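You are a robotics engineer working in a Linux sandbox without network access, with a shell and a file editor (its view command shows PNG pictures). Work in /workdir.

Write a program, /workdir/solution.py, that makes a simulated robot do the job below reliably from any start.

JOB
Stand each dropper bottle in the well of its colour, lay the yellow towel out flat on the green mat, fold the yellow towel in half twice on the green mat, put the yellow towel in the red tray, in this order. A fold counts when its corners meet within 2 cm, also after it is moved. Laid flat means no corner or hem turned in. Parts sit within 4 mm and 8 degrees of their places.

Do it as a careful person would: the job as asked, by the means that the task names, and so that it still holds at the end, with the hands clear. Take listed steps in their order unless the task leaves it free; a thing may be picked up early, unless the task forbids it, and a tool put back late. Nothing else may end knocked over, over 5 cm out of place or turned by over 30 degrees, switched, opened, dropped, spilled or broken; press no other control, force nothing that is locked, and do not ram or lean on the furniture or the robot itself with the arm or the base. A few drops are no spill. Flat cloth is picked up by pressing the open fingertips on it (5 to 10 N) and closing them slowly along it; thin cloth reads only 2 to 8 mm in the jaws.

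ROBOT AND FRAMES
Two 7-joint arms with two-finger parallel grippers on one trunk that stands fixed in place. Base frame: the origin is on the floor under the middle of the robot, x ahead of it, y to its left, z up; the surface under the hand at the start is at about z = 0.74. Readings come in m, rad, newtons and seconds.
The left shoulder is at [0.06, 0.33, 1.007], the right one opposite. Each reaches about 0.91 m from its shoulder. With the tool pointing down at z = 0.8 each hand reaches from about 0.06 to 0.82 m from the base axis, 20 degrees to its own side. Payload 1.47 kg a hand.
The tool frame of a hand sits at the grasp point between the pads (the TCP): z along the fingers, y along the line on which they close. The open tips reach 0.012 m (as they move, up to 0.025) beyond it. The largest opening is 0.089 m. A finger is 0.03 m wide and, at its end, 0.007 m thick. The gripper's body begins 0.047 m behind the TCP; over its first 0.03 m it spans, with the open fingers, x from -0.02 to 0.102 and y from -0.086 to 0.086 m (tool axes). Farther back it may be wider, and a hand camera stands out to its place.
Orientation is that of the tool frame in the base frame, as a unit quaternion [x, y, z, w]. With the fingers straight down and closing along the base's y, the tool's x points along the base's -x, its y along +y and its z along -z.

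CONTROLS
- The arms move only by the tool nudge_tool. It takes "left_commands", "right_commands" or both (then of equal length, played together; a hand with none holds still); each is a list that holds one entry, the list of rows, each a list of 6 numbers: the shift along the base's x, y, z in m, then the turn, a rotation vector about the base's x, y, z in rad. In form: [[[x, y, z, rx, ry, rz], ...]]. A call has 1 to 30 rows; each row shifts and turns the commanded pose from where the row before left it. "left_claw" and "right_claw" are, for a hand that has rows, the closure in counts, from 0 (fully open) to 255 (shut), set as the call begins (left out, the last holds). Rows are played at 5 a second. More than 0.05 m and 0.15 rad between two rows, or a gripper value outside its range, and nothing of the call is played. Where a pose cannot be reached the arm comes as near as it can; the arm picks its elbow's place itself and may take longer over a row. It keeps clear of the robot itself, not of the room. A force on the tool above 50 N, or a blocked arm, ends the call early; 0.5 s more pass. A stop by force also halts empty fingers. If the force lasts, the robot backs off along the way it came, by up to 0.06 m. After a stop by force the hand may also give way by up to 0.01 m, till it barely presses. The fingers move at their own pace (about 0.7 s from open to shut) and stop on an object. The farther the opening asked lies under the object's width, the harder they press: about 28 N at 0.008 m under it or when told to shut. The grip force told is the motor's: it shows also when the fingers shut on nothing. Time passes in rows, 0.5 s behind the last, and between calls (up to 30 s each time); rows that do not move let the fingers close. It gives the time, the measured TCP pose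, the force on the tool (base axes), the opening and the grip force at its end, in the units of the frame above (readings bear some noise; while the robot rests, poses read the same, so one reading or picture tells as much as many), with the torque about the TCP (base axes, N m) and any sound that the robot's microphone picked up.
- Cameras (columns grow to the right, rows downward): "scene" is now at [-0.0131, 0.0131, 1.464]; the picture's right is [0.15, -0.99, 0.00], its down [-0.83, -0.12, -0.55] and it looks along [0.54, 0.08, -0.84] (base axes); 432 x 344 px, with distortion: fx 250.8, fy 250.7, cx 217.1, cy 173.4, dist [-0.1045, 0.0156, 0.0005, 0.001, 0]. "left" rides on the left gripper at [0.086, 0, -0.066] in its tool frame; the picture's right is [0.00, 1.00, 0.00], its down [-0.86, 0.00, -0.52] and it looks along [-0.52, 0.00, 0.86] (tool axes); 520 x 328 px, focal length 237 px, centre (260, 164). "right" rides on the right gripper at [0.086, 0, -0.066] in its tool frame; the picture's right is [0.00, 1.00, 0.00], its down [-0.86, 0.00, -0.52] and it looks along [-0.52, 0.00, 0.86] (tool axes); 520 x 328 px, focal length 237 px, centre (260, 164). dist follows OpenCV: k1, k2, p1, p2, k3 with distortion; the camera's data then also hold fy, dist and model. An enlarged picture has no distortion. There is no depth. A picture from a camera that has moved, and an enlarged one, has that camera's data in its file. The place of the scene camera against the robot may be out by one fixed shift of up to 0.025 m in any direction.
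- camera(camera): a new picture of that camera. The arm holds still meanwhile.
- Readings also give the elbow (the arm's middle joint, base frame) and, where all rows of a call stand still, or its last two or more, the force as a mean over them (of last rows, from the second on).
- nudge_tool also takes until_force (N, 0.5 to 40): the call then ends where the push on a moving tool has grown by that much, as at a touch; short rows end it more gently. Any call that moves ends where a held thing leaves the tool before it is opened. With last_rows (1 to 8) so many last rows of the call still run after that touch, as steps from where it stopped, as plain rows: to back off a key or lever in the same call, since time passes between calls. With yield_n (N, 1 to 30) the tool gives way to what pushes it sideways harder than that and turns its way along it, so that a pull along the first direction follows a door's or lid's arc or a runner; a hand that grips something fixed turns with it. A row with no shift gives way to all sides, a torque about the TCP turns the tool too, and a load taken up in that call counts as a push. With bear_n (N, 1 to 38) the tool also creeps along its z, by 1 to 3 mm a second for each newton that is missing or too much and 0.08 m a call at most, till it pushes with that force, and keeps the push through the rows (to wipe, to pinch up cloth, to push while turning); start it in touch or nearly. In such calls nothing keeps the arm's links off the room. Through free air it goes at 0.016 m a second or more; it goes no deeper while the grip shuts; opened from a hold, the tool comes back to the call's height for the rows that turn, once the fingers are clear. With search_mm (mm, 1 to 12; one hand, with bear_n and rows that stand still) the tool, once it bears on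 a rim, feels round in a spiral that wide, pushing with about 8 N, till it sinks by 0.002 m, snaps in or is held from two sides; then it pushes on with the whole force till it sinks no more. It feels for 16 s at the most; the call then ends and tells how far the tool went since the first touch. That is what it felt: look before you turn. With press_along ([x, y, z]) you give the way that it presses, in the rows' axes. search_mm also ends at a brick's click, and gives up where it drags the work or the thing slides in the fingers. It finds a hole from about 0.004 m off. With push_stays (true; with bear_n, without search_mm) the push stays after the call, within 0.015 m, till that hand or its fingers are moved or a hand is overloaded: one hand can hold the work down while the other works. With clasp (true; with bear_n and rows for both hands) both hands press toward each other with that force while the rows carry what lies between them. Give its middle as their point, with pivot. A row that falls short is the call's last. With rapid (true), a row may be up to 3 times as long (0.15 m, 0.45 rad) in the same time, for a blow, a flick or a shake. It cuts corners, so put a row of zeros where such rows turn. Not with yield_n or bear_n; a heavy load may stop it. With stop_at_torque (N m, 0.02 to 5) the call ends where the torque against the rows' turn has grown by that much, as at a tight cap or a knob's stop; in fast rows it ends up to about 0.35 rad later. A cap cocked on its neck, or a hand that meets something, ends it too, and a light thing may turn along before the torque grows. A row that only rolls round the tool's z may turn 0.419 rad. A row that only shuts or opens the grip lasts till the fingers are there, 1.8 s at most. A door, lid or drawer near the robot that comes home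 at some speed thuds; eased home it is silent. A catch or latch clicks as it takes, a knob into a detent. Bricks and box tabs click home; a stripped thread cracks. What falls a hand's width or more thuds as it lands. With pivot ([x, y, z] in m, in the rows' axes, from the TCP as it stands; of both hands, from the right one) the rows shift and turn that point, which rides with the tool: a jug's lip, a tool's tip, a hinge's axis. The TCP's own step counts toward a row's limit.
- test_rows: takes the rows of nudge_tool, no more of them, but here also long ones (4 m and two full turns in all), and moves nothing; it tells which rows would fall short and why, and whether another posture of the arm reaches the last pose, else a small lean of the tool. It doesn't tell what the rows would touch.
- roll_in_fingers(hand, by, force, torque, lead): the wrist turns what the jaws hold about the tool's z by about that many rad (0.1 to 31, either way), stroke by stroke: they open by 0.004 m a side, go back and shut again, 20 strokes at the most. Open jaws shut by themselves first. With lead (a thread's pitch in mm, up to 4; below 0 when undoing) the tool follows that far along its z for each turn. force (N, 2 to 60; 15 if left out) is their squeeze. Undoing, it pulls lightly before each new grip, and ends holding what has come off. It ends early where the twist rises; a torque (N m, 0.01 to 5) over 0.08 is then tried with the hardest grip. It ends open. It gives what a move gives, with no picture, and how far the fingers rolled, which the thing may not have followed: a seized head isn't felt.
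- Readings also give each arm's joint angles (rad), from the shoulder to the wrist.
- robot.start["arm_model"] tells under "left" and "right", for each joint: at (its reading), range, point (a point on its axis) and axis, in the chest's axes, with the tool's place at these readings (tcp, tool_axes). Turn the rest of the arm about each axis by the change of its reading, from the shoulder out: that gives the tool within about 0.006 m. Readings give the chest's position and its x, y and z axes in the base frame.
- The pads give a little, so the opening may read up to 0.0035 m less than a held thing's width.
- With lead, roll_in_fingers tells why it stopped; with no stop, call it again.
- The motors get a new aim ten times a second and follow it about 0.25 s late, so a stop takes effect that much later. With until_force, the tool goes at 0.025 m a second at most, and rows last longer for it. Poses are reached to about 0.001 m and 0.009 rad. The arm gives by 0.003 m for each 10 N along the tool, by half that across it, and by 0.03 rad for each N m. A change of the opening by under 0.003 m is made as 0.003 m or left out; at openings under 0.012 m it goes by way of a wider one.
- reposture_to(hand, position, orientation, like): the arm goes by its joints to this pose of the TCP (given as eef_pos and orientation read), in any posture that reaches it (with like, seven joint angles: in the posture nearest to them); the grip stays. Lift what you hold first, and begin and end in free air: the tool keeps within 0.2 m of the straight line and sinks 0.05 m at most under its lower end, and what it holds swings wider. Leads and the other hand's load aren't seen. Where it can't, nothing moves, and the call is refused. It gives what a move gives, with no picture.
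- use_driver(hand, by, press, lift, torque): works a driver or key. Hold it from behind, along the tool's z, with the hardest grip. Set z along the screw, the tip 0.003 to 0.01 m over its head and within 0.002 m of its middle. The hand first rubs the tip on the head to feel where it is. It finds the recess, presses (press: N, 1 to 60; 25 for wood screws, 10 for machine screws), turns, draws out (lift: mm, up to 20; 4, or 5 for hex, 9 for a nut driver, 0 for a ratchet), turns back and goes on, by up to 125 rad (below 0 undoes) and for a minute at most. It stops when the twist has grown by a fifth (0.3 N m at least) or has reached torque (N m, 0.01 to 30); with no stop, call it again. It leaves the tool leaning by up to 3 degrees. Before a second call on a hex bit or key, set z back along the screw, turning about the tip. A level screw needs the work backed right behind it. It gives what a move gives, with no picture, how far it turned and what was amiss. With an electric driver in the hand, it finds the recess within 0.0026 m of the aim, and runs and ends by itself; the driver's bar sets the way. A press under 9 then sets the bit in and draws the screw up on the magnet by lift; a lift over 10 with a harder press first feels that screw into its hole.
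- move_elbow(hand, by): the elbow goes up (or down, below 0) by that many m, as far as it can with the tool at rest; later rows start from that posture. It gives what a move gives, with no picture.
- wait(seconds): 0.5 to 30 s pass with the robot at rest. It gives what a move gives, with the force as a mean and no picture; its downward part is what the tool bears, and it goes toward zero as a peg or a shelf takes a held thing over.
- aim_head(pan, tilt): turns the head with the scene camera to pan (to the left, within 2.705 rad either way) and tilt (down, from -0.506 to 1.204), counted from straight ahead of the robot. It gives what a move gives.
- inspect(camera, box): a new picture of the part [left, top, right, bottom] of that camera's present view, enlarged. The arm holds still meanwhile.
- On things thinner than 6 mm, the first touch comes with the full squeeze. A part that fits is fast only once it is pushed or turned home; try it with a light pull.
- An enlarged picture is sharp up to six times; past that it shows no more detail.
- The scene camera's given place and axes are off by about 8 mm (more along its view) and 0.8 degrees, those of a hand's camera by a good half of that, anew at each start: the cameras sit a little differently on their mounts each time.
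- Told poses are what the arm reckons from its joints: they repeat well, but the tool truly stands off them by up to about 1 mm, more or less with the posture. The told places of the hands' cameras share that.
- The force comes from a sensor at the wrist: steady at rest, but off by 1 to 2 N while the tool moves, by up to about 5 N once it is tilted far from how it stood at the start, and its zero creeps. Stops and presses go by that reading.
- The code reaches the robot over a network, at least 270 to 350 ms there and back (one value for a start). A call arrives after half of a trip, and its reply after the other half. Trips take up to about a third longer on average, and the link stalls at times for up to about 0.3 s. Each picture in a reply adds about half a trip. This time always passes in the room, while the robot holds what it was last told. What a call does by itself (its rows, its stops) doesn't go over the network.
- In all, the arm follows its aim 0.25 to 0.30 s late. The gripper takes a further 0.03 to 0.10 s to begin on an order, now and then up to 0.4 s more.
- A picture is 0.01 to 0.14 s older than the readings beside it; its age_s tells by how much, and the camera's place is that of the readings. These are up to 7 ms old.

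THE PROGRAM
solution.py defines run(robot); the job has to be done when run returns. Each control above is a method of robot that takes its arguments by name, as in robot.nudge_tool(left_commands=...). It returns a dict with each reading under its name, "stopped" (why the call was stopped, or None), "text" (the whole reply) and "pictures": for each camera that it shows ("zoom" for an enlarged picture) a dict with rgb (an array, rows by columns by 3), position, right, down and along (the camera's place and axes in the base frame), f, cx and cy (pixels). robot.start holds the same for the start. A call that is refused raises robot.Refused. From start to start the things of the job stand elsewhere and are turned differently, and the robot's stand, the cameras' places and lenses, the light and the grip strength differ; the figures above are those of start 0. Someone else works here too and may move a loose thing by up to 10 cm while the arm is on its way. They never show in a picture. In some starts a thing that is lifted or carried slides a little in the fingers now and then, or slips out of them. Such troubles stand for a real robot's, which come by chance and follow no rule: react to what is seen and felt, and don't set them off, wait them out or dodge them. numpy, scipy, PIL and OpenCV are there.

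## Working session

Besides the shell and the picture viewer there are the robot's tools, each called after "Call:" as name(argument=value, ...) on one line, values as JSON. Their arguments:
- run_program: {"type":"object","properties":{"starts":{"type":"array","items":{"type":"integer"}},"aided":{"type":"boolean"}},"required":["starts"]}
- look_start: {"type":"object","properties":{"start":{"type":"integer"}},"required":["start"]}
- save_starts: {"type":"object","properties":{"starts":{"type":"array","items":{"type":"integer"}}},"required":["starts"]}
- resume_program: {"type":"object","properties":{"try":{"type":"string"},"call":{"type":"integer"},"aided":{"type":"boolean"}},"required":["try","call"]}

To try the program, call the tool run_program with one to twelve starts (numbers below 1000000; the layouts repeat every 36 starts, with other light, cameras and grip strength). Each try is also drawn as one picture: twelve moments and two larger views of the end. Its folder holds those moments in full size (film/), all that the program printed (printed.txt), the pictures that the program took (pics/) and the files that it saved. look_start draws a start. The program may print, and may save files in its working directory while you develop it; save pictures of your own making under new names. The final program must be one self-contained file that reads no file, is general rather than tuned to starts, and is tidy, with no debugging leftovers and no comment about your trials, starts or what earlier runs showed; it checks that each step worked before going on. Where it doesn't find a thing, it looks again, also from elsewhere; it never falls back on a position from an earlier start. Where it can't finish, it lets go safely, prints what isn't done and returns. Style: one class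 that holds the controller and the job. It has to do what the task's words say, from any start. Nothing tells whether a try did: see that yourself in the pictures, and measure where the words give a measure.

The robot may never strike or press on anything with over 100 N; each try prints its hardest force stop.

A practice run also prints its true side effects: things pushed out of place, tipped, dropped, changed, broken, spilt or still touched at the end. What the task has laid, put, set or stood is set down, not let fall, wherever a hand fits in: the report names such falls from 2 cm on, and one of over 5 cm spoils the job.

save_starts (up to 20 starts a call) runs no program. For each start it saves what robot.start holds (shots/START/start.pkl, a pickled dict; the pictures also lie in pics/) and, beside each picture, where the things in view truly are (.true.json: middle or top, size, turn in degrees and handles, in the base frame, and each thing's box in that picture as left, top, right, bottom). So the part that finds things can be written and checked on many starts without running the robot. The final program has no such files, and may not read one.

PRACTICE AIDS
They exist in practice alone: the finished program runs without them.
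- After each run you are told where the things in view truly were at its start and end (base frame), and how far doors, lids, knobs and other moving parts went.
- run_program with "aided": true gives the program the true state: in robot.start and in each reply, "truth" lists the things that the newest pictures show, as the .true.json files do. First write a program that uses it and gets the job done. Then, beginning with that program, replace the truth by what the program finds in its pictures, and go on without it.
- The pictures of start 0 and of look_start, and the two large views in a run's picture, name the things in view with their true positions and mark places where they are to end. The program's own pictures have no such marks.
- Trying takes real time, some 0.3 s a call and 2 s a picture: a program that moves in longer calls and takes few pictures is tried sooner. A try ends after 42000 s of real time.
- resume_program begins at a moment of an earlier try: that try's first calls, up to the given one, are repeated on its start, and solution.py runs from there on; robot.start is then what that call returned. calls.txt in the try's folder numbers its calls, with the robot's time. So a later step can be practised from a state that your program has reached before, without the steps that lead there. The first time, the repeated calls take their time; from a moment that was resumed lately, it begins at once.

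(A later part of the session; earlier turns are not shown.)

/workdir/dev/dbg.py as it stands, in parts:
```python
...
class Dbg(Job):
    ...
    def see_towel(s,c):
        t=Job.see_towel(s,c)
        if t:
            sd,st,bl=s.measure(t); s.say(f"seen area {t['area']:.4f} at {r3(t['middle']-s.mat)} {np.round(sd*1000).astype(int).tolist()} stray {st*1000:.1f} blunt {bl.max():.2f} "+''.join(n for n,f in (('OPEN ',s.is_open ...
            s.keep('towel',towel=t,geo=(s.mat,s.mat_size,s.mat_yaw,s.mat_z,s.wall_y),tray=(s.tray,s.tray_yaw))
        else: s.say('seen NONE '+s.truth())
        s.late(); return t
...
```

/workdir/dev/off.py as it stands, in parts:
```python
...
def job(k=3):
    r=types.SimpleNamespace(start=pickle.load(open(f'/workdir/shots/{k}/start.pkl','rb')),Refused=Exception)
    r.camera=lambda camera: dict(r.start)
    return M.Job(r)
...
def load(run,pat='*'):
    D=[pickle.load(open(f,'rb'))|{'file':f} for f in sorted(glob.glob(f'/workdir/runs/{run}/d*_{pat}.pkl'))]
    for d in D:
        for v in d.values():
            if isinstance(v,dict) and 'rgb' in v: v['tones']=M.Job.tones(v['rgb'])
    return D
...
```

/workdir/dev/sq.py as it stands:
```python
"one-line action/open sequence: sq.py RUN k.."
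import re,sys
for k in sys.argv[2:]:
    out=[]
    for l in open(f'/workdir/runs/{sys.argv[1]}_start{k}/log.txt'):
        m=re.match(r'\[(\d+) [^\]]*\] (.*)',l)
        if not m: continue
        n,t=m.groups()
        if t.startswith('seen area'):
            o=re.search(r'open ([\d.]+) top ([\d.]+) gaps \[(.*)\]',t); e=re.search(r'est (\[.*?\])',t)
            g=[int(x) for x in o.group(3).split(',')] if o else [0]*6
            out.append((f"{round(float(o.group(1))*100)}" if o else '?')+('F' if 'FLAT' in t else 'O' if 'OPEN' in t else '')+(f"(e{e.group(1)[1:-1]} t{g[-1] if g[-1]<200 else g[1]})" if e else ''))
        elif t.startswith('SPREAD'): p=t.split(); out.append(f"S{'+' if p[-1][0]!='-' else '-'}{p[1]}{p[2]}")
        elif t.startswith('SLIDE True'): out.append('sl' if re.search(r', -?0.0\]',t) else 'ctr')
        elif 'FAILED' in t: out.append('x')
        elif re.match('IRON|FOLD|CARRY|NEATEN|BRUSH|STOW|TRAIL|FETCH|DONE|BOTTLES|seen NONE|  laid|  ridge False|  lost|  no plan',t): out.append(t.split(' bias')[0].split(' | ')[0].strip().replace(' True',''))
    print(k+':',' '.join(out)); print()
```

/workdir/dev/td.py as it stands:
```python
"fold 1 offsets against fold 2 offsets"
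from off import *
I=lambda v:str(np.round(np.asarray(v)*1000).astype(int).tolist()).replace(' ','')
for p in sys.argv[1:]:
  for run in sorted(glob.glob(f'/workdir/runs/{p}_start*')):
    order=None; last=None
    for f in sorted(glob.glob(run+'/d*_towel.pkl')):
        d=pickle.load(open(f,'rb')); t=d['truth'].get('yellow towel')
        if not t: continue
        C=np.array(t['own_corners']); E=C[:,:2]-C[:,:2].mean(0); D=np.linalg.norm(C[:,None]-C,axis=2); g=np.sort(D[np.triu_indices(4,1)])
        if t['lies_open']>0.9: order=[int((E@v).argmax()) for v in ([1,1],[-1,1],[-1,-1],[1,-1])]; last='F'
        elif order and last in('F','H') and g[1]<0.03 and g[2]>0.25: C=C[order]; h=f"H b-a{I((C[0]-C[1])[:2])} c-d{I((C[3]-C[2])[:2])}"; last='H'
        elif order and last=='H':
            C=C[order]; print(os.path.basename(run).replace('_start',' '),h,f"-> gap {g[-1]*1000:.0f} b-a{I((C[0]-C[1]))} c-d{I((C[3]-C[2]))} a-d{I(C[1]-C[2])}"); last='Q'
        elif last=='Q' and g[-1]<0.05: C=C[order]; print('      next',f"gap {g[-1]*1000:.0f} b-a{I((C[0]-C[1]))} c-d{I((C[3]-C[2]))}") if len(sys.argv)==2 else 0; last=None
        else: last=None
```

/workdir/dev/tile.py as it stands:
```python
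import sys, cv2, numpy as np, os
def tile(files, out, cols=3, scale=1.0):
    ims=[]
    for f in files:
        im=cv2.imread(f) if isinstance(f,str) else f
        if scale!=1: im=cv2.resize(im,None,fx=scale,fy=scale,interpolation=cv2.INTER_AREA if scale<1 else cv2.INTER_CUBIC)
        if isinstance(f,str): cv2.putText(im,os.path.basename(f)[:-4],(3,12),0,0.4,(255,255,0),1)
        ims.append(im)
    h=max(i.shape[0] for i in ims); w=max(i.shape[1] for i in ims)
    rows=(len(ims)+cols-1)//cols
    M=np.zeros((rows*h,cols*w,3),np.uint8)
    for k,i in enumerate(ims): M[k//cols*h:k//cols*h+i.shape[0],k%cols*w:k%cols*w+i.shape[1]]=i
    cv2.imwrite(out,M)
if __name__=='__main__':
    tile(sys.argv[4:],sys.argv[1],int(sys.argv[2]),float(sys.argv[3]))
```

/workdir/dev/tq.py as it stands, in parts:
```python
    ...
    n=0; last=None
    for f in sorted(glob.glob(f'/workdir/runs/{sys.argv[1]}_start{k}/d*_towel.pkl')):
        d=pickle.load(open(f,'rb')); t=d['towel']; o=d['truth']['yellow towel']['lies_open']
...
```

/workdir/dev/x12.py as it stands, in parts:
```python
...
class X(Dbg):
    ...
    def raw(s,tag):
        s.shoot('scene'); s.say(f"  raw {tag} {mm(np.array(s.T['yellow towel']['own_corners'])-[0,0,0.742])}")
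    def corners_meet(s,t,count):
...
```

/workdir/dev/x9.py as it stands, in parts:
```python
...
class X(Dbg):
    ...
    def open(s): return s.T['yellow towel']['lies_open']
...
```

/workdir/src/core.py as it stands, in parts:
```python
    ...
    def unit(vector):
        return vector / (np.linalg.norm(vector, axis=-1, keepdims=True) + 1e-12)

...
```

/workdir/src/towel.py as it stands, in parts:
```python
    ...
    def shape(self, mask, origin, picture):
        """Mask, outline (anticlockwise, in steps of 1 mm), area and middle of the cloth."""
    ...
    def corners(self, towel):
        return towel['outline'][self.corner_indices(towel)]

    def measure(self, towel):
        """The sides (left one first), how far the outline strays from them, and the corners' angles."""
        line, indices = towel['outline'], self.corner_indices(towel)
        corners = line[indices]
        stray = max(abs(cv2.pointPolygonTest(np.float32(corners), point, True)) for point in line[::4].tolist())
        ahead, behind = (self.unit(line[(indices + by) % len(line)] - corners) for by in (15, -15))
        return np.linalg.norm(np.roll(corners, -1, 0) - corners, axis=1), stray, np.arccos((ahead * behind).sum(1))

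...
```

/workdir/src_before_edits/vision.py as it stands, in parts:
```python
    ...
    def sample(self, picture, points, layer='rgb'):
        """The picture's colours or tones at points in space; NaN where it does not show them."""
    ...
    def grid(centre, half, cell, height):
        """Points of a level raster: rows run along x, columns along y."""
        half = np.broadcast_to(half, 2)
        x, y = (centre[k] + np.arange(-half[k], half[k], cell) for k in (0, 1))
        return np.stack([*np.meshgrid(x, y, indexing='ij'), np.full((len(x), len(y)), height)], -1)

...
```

```bash
cd /workdir; python3 dev/sq.py 040 0 1 3 4 5 6 7 11 17 24 30 19 | cut -c1-420; cd dev; python3 td.py 040; cd ..; for k in 0 1 3 4 5 6 7 11 17 24 30 19; do echo "$k: $(grep -h 'VARIANT\|ridge RIDGE\|spine \|lean\|Traceback' runs/040_start$k/log.txt | sed 's/|.*//; s/\[[0-9]* t=[0-9]* r=\([0-9]*\)\]/\1/' | tr '\n' ';')"; done
```

```text
0: 18 S-c82a7 27 S+c0b2 52 S-b2a99 65 S+c1d84 59 S-b1a84 59 S+c2d91 56 S-b1a87 67

1: 21 TRAIL 28 S+b1a15 23 S-b1c2 46 S+b1a2 92 sl 97F FOLD1 50(e3, 8 t7) FOLD2 26(e24 t22) STOW 27(e23 t22) STOW 27(e24 t23) STOW 27(e25 t26) STOW 28(e27 t27)

3: 19 S-c97a3 18 S+c6b1 37 S-a3d35 x 22 S+c42d8 x 19 S+c18d14 x 19 S-b77d13 31 S+b27c26 57

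4: 21 S+c92a4 28 S-d1a2 62 S+c3b6 99O ctr 100F FOLD1 51(e15, 22 t20) S+c143a127 47 S-c0b1 64 S+d4a1 57

5: 20 TRAIL 24 S+a1c84 32 S-a2d57 64 S+b0c62 68 S-a1d71 61 S-b0a2 88 sl 99 ctr 98F FOLD1 52(e3, 3 t12) FOLD2 25(e12 t28) STOW 24(e9 t16)

6: 20 S+c87d28 38 S+d57a1 64 S+c86d57 74 S-b1a1 92 sl 97 ctr 100 ctr 100 sl 99 S-b0a1 94 sl 99 ctr 99 ctr 98 sl 99 S-b1a3 95 sl 99 ctr 98 ctr 100 sl 99

7: 26 S+c40a2 24 S-c53b37 46 S+c56b2 51 S+b1a1 86 sl 98O ctr 98F FOLD1 50(e3, 7 t5) FOLD2 26(e12 t20) STOW 26(e10 t10) DONE 5

11: 23 S-c77a3 47 S+c42d3 74 S-b4a2 x 62 S-b2a2 88 sl 96 ctr 97 ctr 97 S+c10d0 92 sl 99 ctr 98 ctr 98 S-b2a3 95 sl 100 ctr 98 ctr 100

17: 22 S+c83d19 23 S-c74b3 21 S-c66a2 25 S-c41a43 24 S-c3d64 x 25 S-c2a3 38

24: 23 S-c74a3 38 S+d1a36 58 S-c2b0 54 S+d2a48 60 S-d2c2 93 sl 98 ctr 98 ctr 98 S+a2b8 95 sl 99 ctr 97 ctr 100

30: 18 S+c71d4 32 S-b1a1 67 S+c2d0 92 sl 100O ctr 100F FOLD1 50(e8, 3 t7) FOLD2 27(e16 t20) STOW 27(e15 t20) STOW 27(e7 t12) DONE 5

19: 22 S-c91a4 40 S+b4d2 34 S+b0a1 78 sl 92 S-c8d1 x 62 S-d4a1 88 sl 94 ctr 98F FOLD1 49(e2, 6 t20) FOLD2 26(e28 t22) STOW 26(e13 t11)

040 1 H b-a[2,2] c-d[3,6] -> gap 22 b-a[11,-19,-2] c-d[2,-21,-3] a-d[-2,-1,1]
      next gap 22 b-a[12,-18,0] c-d[4,-19,-4]
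040 19 H b-a[0,6] c-d[18,-7] -> gap 22 b-a[7,-8,1] c-d[2,-11,3] a-d[11,-4,1]
      next gap 11 b-a[0,-2,4] c-d[6,-8,0]
040 30 H b-a[1,-6] c-d[2,0] -> gap 20 b-a[6,-11,5] c-d[9,-12,0] a-d[8,0,3]
      next gap 20 b-a[6,-12,5] c-d[10,-12,0]
040 4 H b-a[3,-13] c-d[-17,-10] -> gap 330 b-a[29,-44,2] c-d[-89,-52,0] a-d[-103,278,1]
040 5 H b-a[10,-5] c-d[-3,0] -> gap 28 b-a[4,-5,9] c-d[-9,-17,3] a-d[-1,10,1]
      next gap 16 b-a[2,-8,4] c-d[-10,-9,-5]
040 7 H b-a[1,0] c-d[4,3] -> gap 20 b-a[3,-7,4] c-d[4,-14,0] a-d[-3,5,0]
      next gap 10 b-a[2,-5,2] c-d[3,-5,0]
0: 154 VARIANT 0.0 0.6;   (128 nudge_tool) the right forearm leant on something, up to 10 N;   (129 nudge_tool) the left forearm leant on something, up to 12 N;   (130 nudge_tool) the left forearm leant on something, up to 27 N;   (131 nudge_tool) the right forearm leant on something, up to 28 N;
1: 166 VARIANT 0.02 0.8;4066   ridge RIDGE 0.02 widths [0.008, 0.0044] ;4337   lean 0.30 way -61;4487   spine False lean 0.30 ;4548   lean 0.30 way -61;4720   spine False lean 0.30 ;4762   lean 0.30 way -61;4950   spine False lean 0.30 ;4991   lean 0.30 way -61;5134   spine False lean 0.30 ;
3: 179 VARIANT 0.04 0.6;
4: 146 VARIANT 0.0 0.8;
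5: 185 VARIANT 0.02 0.6;4868   ridge RIDGE 0.02 widths [0.0036] ;5078   lean 0.00 way -95;5264   spine True lean 0.00 ;
6: 145 VARIANT 0.04 0.8;
7: 165 VARIANT 0.0 0.6;4158   ridge RIDGE 0.0 widths [0.0043] ;4392   lean 0.30 way -83;4649   spine True lean 0.30 ;
11: 158 VARIANT 0.02 0.8;
17: 173 VARIANT 0.04 0.6;
24: 163 VARIANT 0.0 0.8;
30: 171 VARIANT 0.02 0.6;3261   ridge RIDGE 0.02 widths [0.0036] ;3627   lean 0.30 way -65;3830   spine False lean 0.30 ;3897   lean 0.30 way -65;4146   spine True lean 0.30 ;
19: 178 VARIANT 0.04 0.8;4782   ridge RIDGE 0.04 widths [0.0032, 0.0032] ;4996   lean 0.30 way -80;5078   spine True lean 0.30 ;
```

```bash
cd /workdir; for k in 6 11 24; do echo == $k; grep "seen\|SLIDE\|SPREAD" runs/040_start$k/log.txt | tail -n +9 | sed 's/t=[0-9]* r=[0-9]*//; s/seen area //; s/gaps //' | cut -c1-150 | grep -v "SLIDE True"; done; grep -n -B3 -A3 "force" runs/040_start3/log.txt | cut -c1-260 | head -20;  grep -n -B3 -A2 "leant" runs/040_start0/log.txt | cut -c1-200 | head -14
```

```text
== 6
[160 ] 0.0824 at [-0.005, -0.01] [291, 281, 244, 296] stray 33.8 blunt 2.57 | open 0.92 top 0.768 [256, 262, 281, 293, 354, 415]
[174 ] 0.0862 at [-0.054, -0.008] [293, 294, 241, 301] stray 36.1 blunt 2.37 | open 0.97 top 0.755 [243, 262, 293, 293, 348, 417]
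[186 ] 0.0873 at [-0.006, 0.0] [295, 295, 276, 278] stray 14.6 blunt 2.48 | open 1.0 top 0.761 [265, 276, 295, 295, 383, 414]
[201 ] 0.0878 at [0.043, 0.0] [294, 297, 287, 277] stray 13.2 blunt 2.46 | open 1.0 top 0.756 [279, 284, 295, 295, 400, 415]
[213 ] 0.0886 at [-0.013, 0.003] [295, 293, 292, 283] stray 12.2 blunt 2.32 | open 0.99 top 0.752 [287, 287, 292, 295, 405, 417]
[214 ] SPREAD b0 a1 apart 0.293 way -1.0
[247 ] 0.0837 at [-0.006, -0.011] [278, 287, 292, 284] stray 16.6 blunt 2.39 | open 0.94 top 0.767 [280, 286, 287, 287, 391, 414]
[259 ] 0.0881 at [-0.054, -0.008] [288, 294, 292, 282] stray 12.9 blunt 2.40 | open 0.99 top 0.751 [283, 285, 285, 292, 401, 410]
[273 ] 0.0890 at [-0.002, 0.003] [293, 299, 292, 281] stray 10.9 blunt 2.40 | open 0.99 top 0.752 [284, 285, 293, 298, 404, 416]
[289 ] 0.0888 at [0.045, 0.002] [291, 300, 291, 281] stray 10.9 blunt 2.41 | open 0.98 top 0.752 [284, 285, 291, 298, 404, 415]
[301 ] 0.0892 at [-0.012, 0.003] [292, 297, 292, 285] stray 10.3 blunt 2.39 | open 0.99 top 0.752 [286, 287, 292, 295, 405, 415]
[302 ] SPREAD b1 a3 apart 0.296 way -1.0
[334 ] 0.0842 at [-0.003, -0.01] [273, 288, 291, 284] stray 12.7 blunt 2.44 | open 0.95 top 0.767 [275, 287, 287, 289, 389, 415]
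[346 ] 0.0883 at [-0.052, -0.008] [293, 293, 290, 282] stray 13.1 blunt 2.43 | open 0.99 top 0.751 [285, 289, 289, 293, 402, 416]
[360 ] 0.0887 at [-0.001, 0.002] [293, 297, 289, 282] stray 10.0 blunt 2.37 | open 0.98 top 0.752 [285, 285, 294, 297, 405, 416]
[376 ] 0.0890 at [0.049, 0.001] [293, 297, 291, 282] stray 10.6 blunt 2.39 | open 1.0 top 0.752 [285, 285, 295, 297, 407, 415]
[388 ] 0.0892 at [-0.009, 0.002] [293, 295, 292, 285] stray 10.3 blunt 2.34 | open 0.99 top 0.753 [285, 288, 294, 295, 406, 416]
== 11
[158 ] 0.0786 at [0.055, -0.005] [282, 294, 253, 266] stray 20.0 blunt 2.01 | open 0.88 top 0.763 [248, 252, 277, 292, 366, 388]
[170 ] 0.0856 at [0.007, -0.001] [288, 292, 288, 276] stray 12.3 blunt 1.99 | open 0.96 top 0.758 [264, 284, 286, 289, 387, 407]
[185 ] 0.0862 at [0.059, 0.001] [289, 295, 290, 271] stray 12.0 blunt 1.92 | open 0.97 top 0.757 [259, 287, 291, 296, 388, 412]
[197 ] 0.0873 at [0.014, 0.007] [292, 295, 293, 282] stray 6.9 blunt 1.88 | open 0.97 top 0.757 [272, 288, 291, 293, 396, 413]
[198 ] SPREAD c10 d0 apart 0.281 way 1.0
[228 ] 0.0816 at [-0.037, -0.005] [246, 297, 294, 275] stray 13.2 blunt 2.05 | open 0.92 top 0.764 [243, 265, 292, 295, 360, 411]
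[242 ] 0.0880 at [0.013, -0.002] [291, 298, 293, 277] stray 11.5 blunt 1.99 | open 0.99 top 0.756 [265, 286, 292, 296, 390, 415]
[258 ] 0.0875 at [0.062, -0.001] [292, 295, 290, 278] stray 11.0 blunt 1.95 | open 0.98 top 0.756 [268, 289, 290, 296, 391, 416]
[272 ] 0.0879 at [0.015, 0.002] [290, 295, 294, 280] stray 10.5 blunt 2.00 | open 0.98 top 0.756 [270, 285, 292, 293, 389, 417]
[273 ] SPREAD b2 a3 apart 0.294 way -1.0
[303 ] 0.0838 at [0.023, -0.018] [260, 293, 296, 288] stray 6.4 blunt 2.28 | open 0.95 top 0.757 [262, 290, 293, 297, 395, 412]
[317 ] 0.0885 at [-0.027, -0.014] [290, 290, 296, 289] stray 8.0 blunt 2.25 | open 1.0 top 0.752 [291, 292, 292, 295, 414, 415]
[331 ] 0.0879 at [-0.059, -0.001] [290, 290, 294, 288] stray 6.4 blunt 2.14 | open 0.98 top 0.752 [290, 292, 293, 295, 412, 415]
[346 ] 0.0888 at [-0.007, 0.004] [294, 297, 296, 286] stray 6.7 blunt 2.20 | open 1.0 top 0.749 [288, 294, 295, 297, 414, 416]
== 24
[172 ] 0.0528 at [-0.064, 0.004] [258, 178, 200, 290] stray 16.9 blunt 2.87 | open 0.6 top 0.776 [90, 255, 260, 267, 283, 348]
[173 ] SPREAD d2 c2 apart 0.260 way -1.0
[206 ] 0.0822 at [0.036, -0.02] [259, 290, 282, 270] stray 12.0 blunt 2.52 | open 0.93 top 0.77 [235, 262, 286, 289, 341, 412]
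[218 ] 0.0861 at [-0.015, -0.016] [279, 294, 283, 277] stray 13.9 blunt 2.46 | open 0.98 top 0.757 [271, 280, 280, 289, 376, 415]
[234 ] 0.0864 at [0.044, 0.006] [278, 295, 286, 277] stray 13.3 blunt 2.45 | open 0.98 top 0.755 [271, 277, 281, 291, 379, 413]
[248 ] 0.0878 at [-0.011, -0.005] [292, 290, 288, 288] stray 7.8 blunt 2.48 | open 0.98 top 0.754 [285, 291, 291, 294, 405, 417]
[249 ] SPREAD a2 b8 apart 0.290 way 1.0
[279 ] 0.0844 at [-0.042, -0.01] [288, 293, 279, 284] stray 10.9 blunt 2.46 | open 0.95 top 0.757 [273, 284, 290, 295, 393, 415]
[297 ] 0.0878 at [0.012, -0.01] [292, 296, 286, 285] stray 7.2 blunt 2.34 | open 0.99 top 0.754 [281, 291, 293, 297, 405, 418]
[313 ] 0.0855 at [0.068, 0.002] [287, 290, 277, 286] stray 8.7 blunt 2.28 | open 0.97 top 0.754 [279, 285, 291, 292, 395, 416]
[327 ] 0.0883 at [0.014, -0.005] [292, 291, 286, 291] stray 9.5 blunt 2.44 | open 1.0 top 0.754 [286, 291, 292, 294, 404, 418]
29-   plan FAILED [('left', 30), ('right', 30)]
30-[150 t=330 r=2746] SPREAD c18 d14 apart 0.156 way 1.0
31-   (154 reposture_to) REFUSED it found no way there; nothing moved
32:   (155 nudge_tool) stopped in row 12 (right hand): the force on the tool passed its limit at 75 N (the readings are from after the stop) (hand on the
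33-[155 t=346 r=2790]   give up | l [0.504, 0.118, 0.835] F[0.5, -0.3, 0.2] w0.05 | r [0.535, 0.025, 0.841] F[0.4, -0.4, 0.6] w0.0496
34-[158 t=350 r=2804]   spread FAILED | l [0.503, 0.119, 0.936] F[-1.8, 0.7, -3.8] w0.05 | r [0.536, 0.024, 0.94] F[2.0, -0.8, 3.0] w0.0496
35-[162 t=354 r=2825] seen area 0.0160 at [0.016, 0.06] [93, 146, 73, 154] stray 27.9 blunt 2.76 | open 0.19 top 0.806 gaps [43, 56, 60, 85, 98, 130]
13-   plan FAILED [('left', 30), ('right', 30)]
14-[106 t=211 r=1717] SPREAD b2 a99 apart 0.184 way -1.0
15-[117 t=242 r=1885]   pinch True calls 5 {'l': 0.0065, 'r': 0.0065}
16:   (128 nudge_tool) the right forearm leant on something, up to 10 N
17:   (129 nudge_tool) the left forearm leant on something, up to 12 N
18:   (130 nudge_tool) the left forearm leant on something, up to 27 N
19:   (131 nudge_tool) the right forearm leant on something, up to 28 N
20-[141 t=282 r=2249] seen area 0.0573 at [0.031, -0.011] [288, 181, 264, 203] stray 18.4 blunt 1.90 | open 0.65 top 0.774 gaps [106, 123, 214, 251, 290, 294]
21-   plan FAILED [('left', 30), ('right', 30)]
```

```bash
cd /workdir/dev && cat > tb2.py <<'EOF'
"enlarged corners of near-flat towels: tb2.py RUN k:n ..."
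from off import *
j=job(3); rows=[]
for a in sys.argv[2:]:
    k,n=a.split(':'); D=[d for d in (pickle.load(open(f,'rb')) for f in sorted(glob.glob(f'/workdir/runs/{sys.argv[1]}_start{k}/d*_towel.pkl'))) if d['towel']['area']>0.085]; d=D[int(n)]
    j.mat,j.mat_size,j.mat_yaw,j.mat_z,j.wall_y=d['geo']; j.mount=d['mount']; t=d['towel']; T=np.array(d['truth']['yellow towel']['own_corners']); sd,st,an=j.measure(t); row=[]
    for c,ang in zip(j.corners(t),an):
        c0=c+0.018*j.unit(t['middle']-c); pts=j.grid(c0,0.035,0.00035,j.mat_z+0.002); im=np.nan_to_num(j.sample(t['picture'],pts))[::-1,::-1,::-1].astype(np.uint8).copy(); N=im.shape[0]
        P=lambda p:(int(round(N-1-(p[1]-pts[0,0,1])/0.00035)),int(round(N-1-(p[0]-pts[0,0,0])/0.00035)))
        for p in t['outline'][::3]: cv2.circle(im,P(p),0,(255,0,255),-1)
        tc=T[np.linalg.norm(T[:,:2]-c,axis=1).argmin()]; cv2.circle(im,P(tc),3,(0,0,255),1); cv2.putText(im,f"{k}/{d['n']} {ang:.2f} z{(tc[2]-.742)*1000:.0f}",(2,12),0,0.42,(255,255,255),1); row.append(im[:200,:200])
    rows.append(np.hstack(row))
if len(rows)%2: rows.append(rows[0]*0)
cv2.imwrite('v.png',np.vstack([np.hstack(rows[i:i+2]) for i in range(0,len(rows),2)]))
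EOF
python3 tb2.py 040 6:2 6:-1 11:1 11:-1 24:1 24:-1 6:5 11:3
```

```text
(no output)
```

View /workdir/dev/v.png

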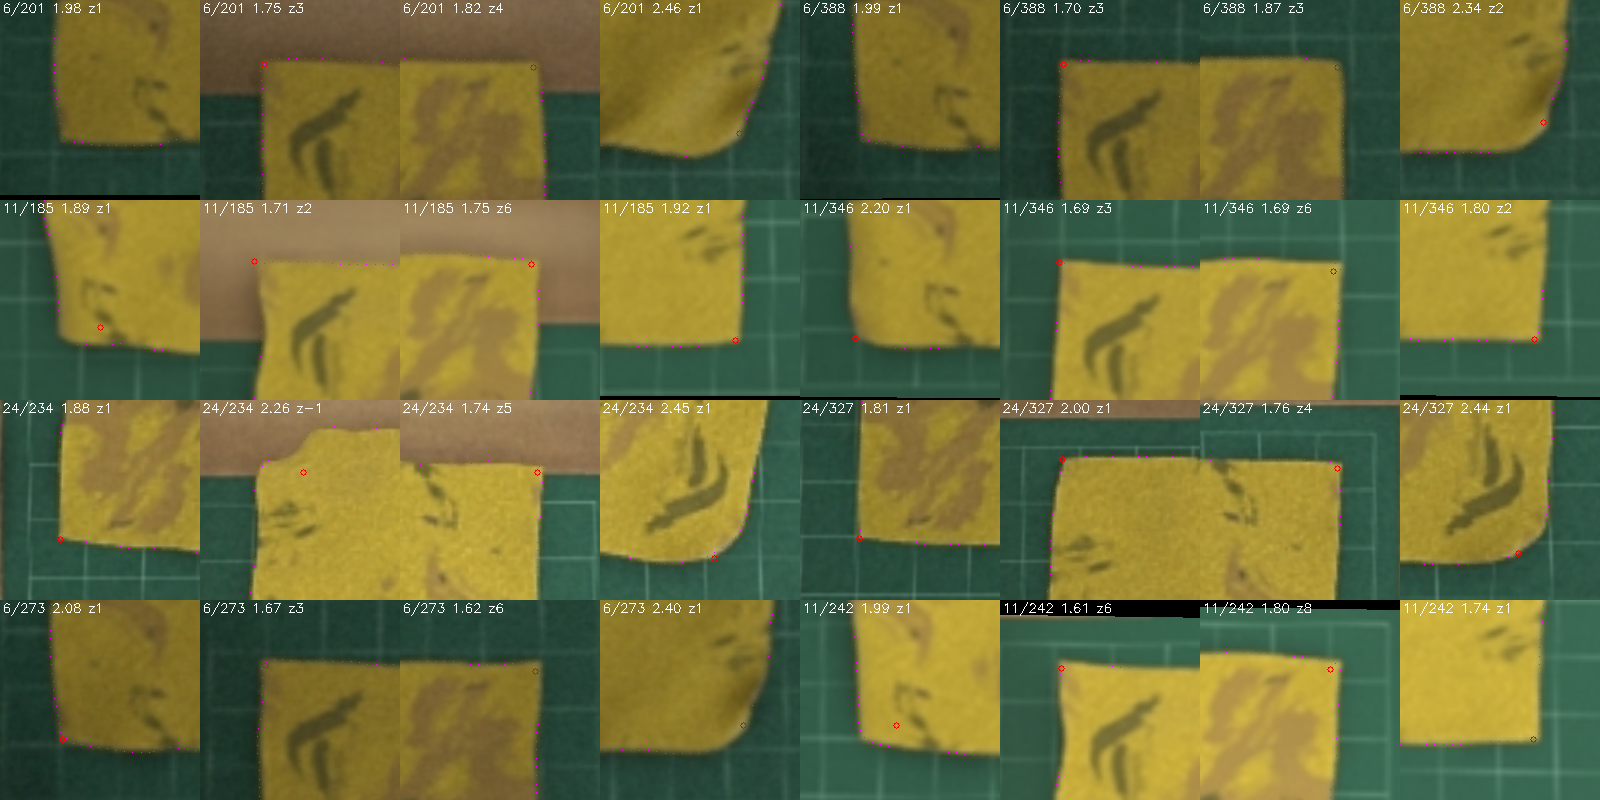

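```bash
cd /workdir && grep -h "(155 nudge" runs/040_start3/log.txt | cut -c1-400; sed -n '153,157p' runs/040_start3/calls.txt | cut -c1-260; grep -h "spine [TF]" runs/040_start*/log.txt | cut -c1-150; sed -n '/def unfold_arms/,$p' src/core.py | sed -n '/def plan(/,$p'
```

```text
   (155 nudge_tool) stopped in row 12 (right hand): the force on the tool passed its limit at 75 N (the readings are from after the stop) (hand on the
153 342.0 s nudge_tool
154 346.0 s nudge_tool
155 347.4 s nudge_tool
156 348.6 s nudge_tool
157 349.9 s nudge_tool
[231 t=521 r=4487]   spine False lean 0.30 | r [0.51, -0.101, 0.801] F[0.9, 0.1, 0.4] w0.0016
[248 t=558 r=4720]   spine False lean 0.30 | r [0.506, -0.125, 0.799] F[0.1, -0.6, 0.4] w0.0
[265 t=595 r=4950]   spine False lean 0.30 | r [0.506, -0.124, 0.8] F[1.1, -0.1, 0.3] w0.0
[282 t=633 r=5134]   spine False lean 0.30 | r [0.505, -0.127, 0.799] F[1.4, 0.2, 0.5] w0.0016
[296 t=663 r=5078]   spine True lean 0.30 | r [0.503, -0.08, 0.801] F[0.4, 0.6, -0.1] w0.0036
[220 t=474 r=3830]   spine False lean 0.30 | r [0.538, -0.112, 0.798] F[-0.2, 0.8, 0.0] w0.0021
[238 t=509 r=4146]   spine True lean 0.30 | r [0.536, -0.143, 0.799] F[0.2, 0.0, 0.2] w0.0033
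[305 t=640 r=5264]   spine True lean 0.00 | r [0.469, -0.11, 0.795] F[0.0, 0.0, -0.3] w0.0045
[247 t=540 r=4649]   spine True lean 0.30 | r [0.559, -0.075, 0.798] F[0.5, 0.4, -0.5] w0.0043
```

```bash
cd /workdir && sed -n '/def move(/,$p' src/core.py; grep "^(15[2-5]," runs/040_start3/joints.txt | python3 -c "
import sys
for l in sys.stdin:
    n,c,o,k=eval(l,{'np':__import__('numpy')}); print(n,c,o['left_eef_pos'],o['right_eef_pos'],o['right_ft_force'],o['left_ft_force'],k)"; grep "^(1\(27\|28\|30\|31\)," runs/040_start0/joints.txt | python3 -c "
import sys
for l in sys.stdin:
    n,c,o,k=eval(l,{'np':__import__('numpy')}); print(n,o['left_eef_pos'],o['right_eef_pos'],o['left_elbow'],o['right_elbow'],o['left_orientation'],o['right_orientation'])"
```

```text
    def move(self, paths, speed=0.24, settle=0, **options):
        """Moves the hands together in straight lines through their poses."""
        if ('left' in paths and not self.holds_bottle()
                and max(self.pose('left')[2, 3], paths['left'][-1][2, 3]) > self.table_z + 0.1):
            self.shun_wall(paths['left'])
        steps = {hand: self.step(np.array([self.pose(hand), *path[:-1]]), np.array(path))
                 for hand, path in paths.items()}
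        stack = np.array(list(steps.values()))
        counts = np.maximum(np.linalg.norm(stack[..., :3], axis=-1) / (0.2 * speed),
                            np.linalg.norm(stack[..., 3:], axis=-1) / 0.14).max(0)
        counts = np.maximum(np.ceil(counts), 1).astype(int)
        rows = {hand: np.r_[np.repeat(step / counts[:, None], counts, 0), np.zeros((settle, 6))]
                for hand, step in steps.items()}
        return self.play(rows, **options)

    def leave(self, paths, speed=0.1):
        """Moves hands away from what they have let go of, also where its leaving ends a call."""
        for k in range(len(next(iter(paths.values())))):
            leg = {hand: path[k:k + 1] for hand, path in paths.items()}
            if not self.move(leg, speed) and 'left the tool' in self.state['text']:
                self.move(leg, speed)

    def shift(self, hands, by, **options):
        return self.move({hand: [self.moved(self.pose(hand), by)] for hand in hands}, **options)

    def stay(self, hands, rows=1, **options):
        return self.play({hand: np.zeros((rows, 6)) for hand in hands}, **options)

    def park(self, hand):
        """Lifts a free hand and takes it to its own side, out of the other's way."""
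        self.rise([hand])
        place = np.array([0.33, 0.3 if hand == 'left' else -0.4, 1.08])
        if np.linalg.norm(self.pose(hand)[:3, 3] - place) > 0.02:
            self.travel(hand, [self.frame(place, yaw) for yaw in (0.0, -0.6, 0.6)], [0.0, 0.1, 0.1])

    def rise(self, hands, height=0.2):
        low = [hand for hand in hands if self.pose(hand)[2, 3] < self.table_z + height - 0.01]
        if low:
            tops = {hand: self.moved(self.pose(hand), to=[*self.pose(hand)[:2, 3], self.table_z + height])
                    for hand in low}
            self.move({hand: [self.in_reach(hand, top)] for hand, top in tops.items()})

    def unfold_arms(self):
        """Swings the left elbow away from the wall, then turns both hands' cameras outwards."""
        self.shun_wall([self.moved(self.pose('left'), [0, 0.02, 0])])
        self.park('right')
        self.park('left')
152 nudge_tool [0.5046, 0.1236, 0.8332] [0.33, -0.3992, 1.0807] [0.2, 0.2, -0.2] [0.2, 0.0, -0.3] {'left_commands': (1, [-0.001, 0.0, 0.0, 0.003, 0.0, 0.001]), 'left_claw': 112}
153 nudge_tool [0.5047, 0.1236, 0.8332] [0.33, -0.3992, 1.0807] [0.3, 0.2, 0.3] [0.1, -0.1, -0.2] {'right_commands': (1, [0.0, 0.0, 0.0, 0.0, 0.0, 0.0]), 'right_claw': 112}
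155 nudge_tool [0.5043, 0.1184, 0.8348] [0.5352, 0.0253, 0.8407] [0.4, -0.4, 0.6] [0.5, -0.3, 0.2] {'right_commands': (12, [0.212, 0.429, -0.243, -0.027, 0.502, 0.13]), 'right_claw': 112}
127 [0.5561, 0.1523, 0.7687] [0.555, -0.0153, 0.7704] [0.159, 0.092, 1.156] [0.18, -0.1209, 1.1809] [-0.682, 0.72, 0.085, 0.092] [0.723, -0.679, -0.091, -0.089]
128 [0.5636, 0.1526, 0.7673] [0.5623, -0.0153, 0.7683] [0.1638, 0.0921, 1.152] [0.1858, -0.1201, 1.1761] [-0.684, 0.718, 0.083, 0.095] [0.722, -0.68, -0.091, -0.088]
130 [0.5763, 0.153, 0.7585] [0.5811, -0.0203, 0.7615] [0.1791, 0.0931, 1.1422] [0.1998, -0.1189, 1.1642] [-0.682, 0.721, 0.088, 0.09] [0.719, -0.683, -0.089, -0.089]
131 [0.5971, 0.1543, 0.7587] [0.5957, -0.0169, 0.7582] [0.1948, 0.0969, 1.1339] [0.2141, -0.1201, 1.15] [-0.682, 0.72, 0.086, 0.091] [0.724, -0.678, -0.096, -0.081]
```

```bash
cd /workdir && grep -n "    def " src/core.py | tr -s ' ' | tr '\n' ';' | cut -c1-2200; echo; sed -n '/def hand_balls\|def balls\|def body(/,/def move(/p' src/core.py | head -5; awk '/def arm_balls|def balls|def room|def clearance/{f=1} f' src/core.py | sed -n '1,/def play/p'
```

```text
5: def frame(place, yaw=0.0, tilt=0.0):;13: def moved(pose, shift=(0, 0, 0), turn=(0, 0, 0), to=None):;21: def step(a, b):;27: def unit(vector):;31: def heading(vector):;35: def towards(angle):;39: def wrapped(angle):;42: def beyond(self, points, centre, yaw, half):;48: def tip_reach(opening):;52: def pose(self, hand):;58: def joints(self, hand):;61: def width(self, hand):;64: def force(self, hand):;69: def read_model(self, hand):;78: def forward(self, hand, q):;95: def slopes(points, axes, tool):;99: def agility(self, hand, q):;104: def inverse(self, hand, q, poses, swivel=None, rounds=3):;128: def follow(self, hand, q, paths, parts=6):;142: def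 balls(self, hand, q):;158: def gap(a, b):;163: def arm_room(self, left, right):;168: def squeeze(room, least, easy):;172: def strain(self, hand, q, balls):;189: def elbow_room(self, balls):;194: def in_reach(self, hand, pose):;208: def rate(self, hand, paths, costs):;241: def plan(self, choices):;265: def enter(self, plan, opening=None):;277: def travel(self, hand, poses, costs=None, opening=None):;284: def call(self, control, **arguments):;290: def reposture(self, hand, pose, posture):;298: def play(self, rows, opening=None, **options):;311: def shun_wall(self, path):;323: def move(self, paths, speed=0.24, settle=0, **options):;338: def leave(self, paths, speed=0.1):;345: def shift(self, hands, by, **options):;348: def stay(self, hands, rows=1, **options):;351: def park(self, hand):;358: def rise(self, hands, height=0.2):;365: def unfold_arms(self):;

    def balls(self, hand, q):
        """Balls (x, y, z, radius) around an arm: base to forearm, wrist, then hand."""
        points, axes, tool = self.forward(hand, q.reshape(-1, 7))
        shoulder, elbow, wrist, flange = (points[:, j] for j in (0, 3, 4, 6))
        hub, bulge, back, cheek = (SIDE[hand] * axes[:, j] for j in (1, 3, 4, 5))
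    def balls(self, hand, q):
        """Balls (x, y, z, radius) around an arm: base to forearm, wrist, then hand."""
        points, axes, tool = self.forward(hand, q.reshape(-1, 7))
        shoulder, elbow, wrist, flange = (points[:, j] for j in (0, 3, 4, 6))
        hub, bulge, back, cheek = (SIDE[hand] * axes[:, j] for j in (1, 3, 4, 5))
        arm = [(shoulder - 0.2 * UP, 0.065), (shoulder - 0.1 * UP, 0.065), (shoulder, 0.065),
               (shoulder + 0.055 * hub, 0.06), ((shoulder + elbow) / 2, 0.06), (elbow, 0.06),
               (elbow + 0.08 * bulge, 0.062), (wrist + 0.27 * back + 0.055 * bulge, 0.062),
               (wrist + 0.17 * back, 0.055), (wrist + 0.08 * back + 0.04 * cheek, 0.045),
               (wrist + 0.055 * cheek, 0.05), (wrist, 0.05), (flange - 0.11 * tool[:, :3, 2], 0.045),
               (flange - 0.04 * tool[:, :3, 2], 0.045)]
        arm += [(tool[:, :3, :3] @ ball[:3] + tool[:, :3, 3], ball[3]) for ball in HAND_BALLS]
        balls = np.stack([np.c_[centre, np.full(len(centre), radius)] for centre, radius in arm], 1)
        return balls.reshape(q.shape[:-1] + balls.shape[1:])

    @staticmethod
    def gap(a, b):
        """The least distance between two sets of balls."""
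        a, b = a[..., :, None, :], b[..., None, :, :]
        return (np.linalg.norm(a[..., :3] - b[..., :3], axis=-1) - a[..., 3] - b[..., 3]).min((-1, -2))

    def arm_room(self, left, right):
        """The least room between the two arms; elbows and forearms need more than hands."""
        return min(self.gap(left, right).min(), self.gap(left[..., 4:10, :], right[..., 4:10, :]).min() / 2 - 0.003)

    @staticmethod
    def squeeze(room, least, easy):
        """A cost that is zero with easy room, one with the least, and prohibitive below."""
        return np.clip((easy - room) / (easy - least), 0, None) ** 2 + 100 * (room < least)

    def strain(self, hand, q, balls):
        """The cost of postures for being near joint limits, the room or the robot itself."""
        low, high = self.model[hand]['range'].T
        centres, radii = balls[..., :3], balls[..., 3]
        cost = self.squeeze(np.minimum(q - low, high - q).min(-1), 0.15, 0.75)
        cost += self.squeeze(q[..., 3], 0.6, 0.9)
        cost += self.squeeze(self.gap(balls[..., :5, :], balls[..., 9:, :]), 0.005, 0.04)
        mast = np.linalg.norm(centres[..., :2] - [-0.04, 0], axis=-1) - radii - 0.05
        cost += self.squeeze(mast.min(-1), 0.0, 0.03)
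        cost += self.squeeze((centres[..., 4:, 2] - radii[..., 4:]).min(-1) - self.table_z, 0.003, 0.01)
        cost += self.squeeze(self.wall_y - (centres[..., 1] + radii).max(-1), 0.004, 0.035)
        cost += self.squeeze(self.elbow_room(balls), 0.012, 0.08)
        for *rectangle, height in self.boxes.values():
            outside = np.concatenate([self.beyond(centres, *rectangle), centres[..., 2:] - self.table_z - height], -1)
            cost += self.squeeze((np.linalg.norm(np.maximum(outside, 0), axis=-1) - radii).min(-1), 0.002, 0.015)
        return cost

    def elbow_room(self, balls):
        """How far an elbow stays from the wall; it swings unforeseeably once over the shoulder."""
        limit = min(self.wall_y, self.model['left']['point'][0, 1] + 0.17)
        return limit - (balls[..., 5:9, 1] + balls[..., 5:9, 3]).max(-1)

    def in_reach(self, hand, pose):
        """The pose, its tool tipped away from the shoulder as far as the reach demands."""
        shoulder = self.model[hand]['point'][0]
        axis = self.unit(np.cross(pose[:3, 3] - shoulder, UP))
        for angle in np.arange(0, 1.4, 0.05):
            tipped = self.moved(pose, turn=axis * angle)
            along = tipped[:3, 2]
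            span = tipped[:3, 3] - 0.247 * along - shoulder
            if np.hypot(span @ along, np.linalg.norm(np.cross(span, along)) - 0.076) < 0.615:
                break
        return tipped

    # --------------------------------------------------------------- planning

    def rate(self, hand, paths, costs):
        """Rates each path from several postures; the first of each is the one rows lead to."""
        paths, now = np.array(paths), self.joints(hand)
        count = len(paths)
        lead = np.stack([np.tile(self.pose(hand), (count, 1, 1)), paths[:, 0]], 1)
        by_rows, miss = self.follow(hand, np.tile(now, (count, 1)), lead, parts=10)
        entries, misses = [by_rows], [miss]
        swivels = (-0.3, 0.0, 0.35, 0.7, 1.05) if hand == 'left' else (-0.4, 0.0, 0.5)
        for swivel, bend in product(swivels, (-1, 1)):
            seed = np.array([1.4 * bend * np.sign(swivel), 0.6 * bend, -1.4 * bend * np.sign(swivel), 1.9, 0, 1.3, 0])
            q, miss = self.inverse(hand, np.tile(seed, (count, 1)), paths[:, 0], swivel, rounds=18)
            entries.append(now + np.linspace(0, 1, 11)[:, None] * (q - now)[:, None])
            misses.append(miss)
        entry, miss = np.concatenate(entries), np.concatenate(misses)
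        index = np.tile(np.arange(count), len(entries))
        by_joints = np.arange(len(index)) >= count
        keep = miss < 0.002
        entry, index, by_joints = entry[keep], index[keep], by_joints[keep]
        if not len(index):
            return []
        trail, miss = self.follow(hand, entry[:, -1], paths[index])
        balls, entry_balls = self.balls(hand, trail), self.balls(hand, entry)
        on_entry = self.strain(hand, entry, entry_balls)
        heights = entry_balls[:, :, -len(HAND_BALLS), 2] - self.table_z - 0.045
        ends = heights[:, [0, -1]].min(1)
        sags = heights.min(1) < np.clip(self.clutter + 0.015, ends - 0.045, ends - 0.01)
        stiff = np.minimum(self.agility(hand, trail).min(1), self.agility(hand, entry[:, 1:]).min(1) + by_joints)
        cost = (np.asarray(costs)[index] + self.strain(hand, trail, balls).max(1) + 100 * (miss > 0.002)
                + 0.3 * np.maximum(on_entry.max(1) - on_entry[:, 0], 0) + 30 * sags + 2 * self.squeeze(stiff, 0.018, 0.045)
                + 0.15 * by_joints + 0.02 * np.abs(entry[:, -1] - now).sum(1))
        return [dict(index=index[k], path=paths[index[k]], posture=entry[k, -1], by_joints=by_joints[k],
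                     cost=cost[k], balls=balls[k], entry=entry_balls[k]) for k in np.argsort(cost)[:60]]

    def plan(self, choices):
        """Picks for each hand one of its (paths, costs), clear of the other arm; None if none is."""
        rated = {hand: [option for option in self.rate(hand, *choices[hand]) if option['cost'] < 25]
                 for hand in choices}
        now = {hand: self.balls(hand, self.joints(hand)[None]) for hand in HANDS}
        tightest = min(0.004, self.arm_room(*now.values()) - 0.003)
        best, least = None, 25.0
        for options in product(*rated.values()):
            plan = dict(zip(rated, options))
            cost = sum(option['cost'] for option in options)
            if cost >= least:
                continue
            left, right = (plan.get(hand) or dict(entry=now[hand], balls=now[hand]) for hand in HANDS)
            cost += self.squeeze(self.arm_room(left['balls'], right['balls']), 0.004, 0.04)
            if cost >= least:
                continue
            left_first = min(self.arm_room(left['entry'], right['entry'][:1]), self.arm_room(left['entry'][-1:], right['entry']))
            right_first = min(self.arm_room(left['entry'][:1], right['entry']), self.arm_room(left['entry'], right['entry'][-1:]))
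            cost += 0.3 * self.squeeze(max(left_first, right_first), tightest, 0.04)
            if cost < least:
                order = HANDS if left_first > right_first else HANDS[::-1]
                best, least = {hand: plan[hand] for hand in order if hand in plan}, cost
        return best

    def enter(self, plan, opening=None):
        """Brings the hands to the first poses of a plan, in the planned postures."""
        for hand, option in plan.items():
            first = option['path'][0]
            if option['by_joints']:
                if opening is not None and opening < self.width(hand) - 0.01:
                    self.stay([hand], opening=opening)
                self.reposture(hand, first, option['posture'])
            if not self.move({hand: [first]}, opening=opening):
                return False
        return True

    def travel(self, hand, poses, costs=None, opening=None):
        """Takes a free hand to the easiest of the poses."""
        plan = self.plan({hand: ([[pose] for pose in poses], costs or [0.0] * len(poses))})
        return plan is not None and self.enter(plan, opening)

    # ----------------------------------------------------------------- motion

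    def call(self, control, **arguments):
        reply = getattr(self.robot, control)(**arguments)
        if 'left_eef_pos' in reply:
            self.state = reply
        return reply

    def reposture(self, hand, pose, posture):
        try:
            self.call('reposture_to', hand=hand, position=pose[:3, 3].tolist(), like=posture.tolist(),
                      orientation=Rotation.from_matrix(pose[:3, :3]).as_quat().tolist())
        except self.robot.Refused:
            return False
        return not self.state['stopped']

    def play(self, rows, opening=None, **options):
```

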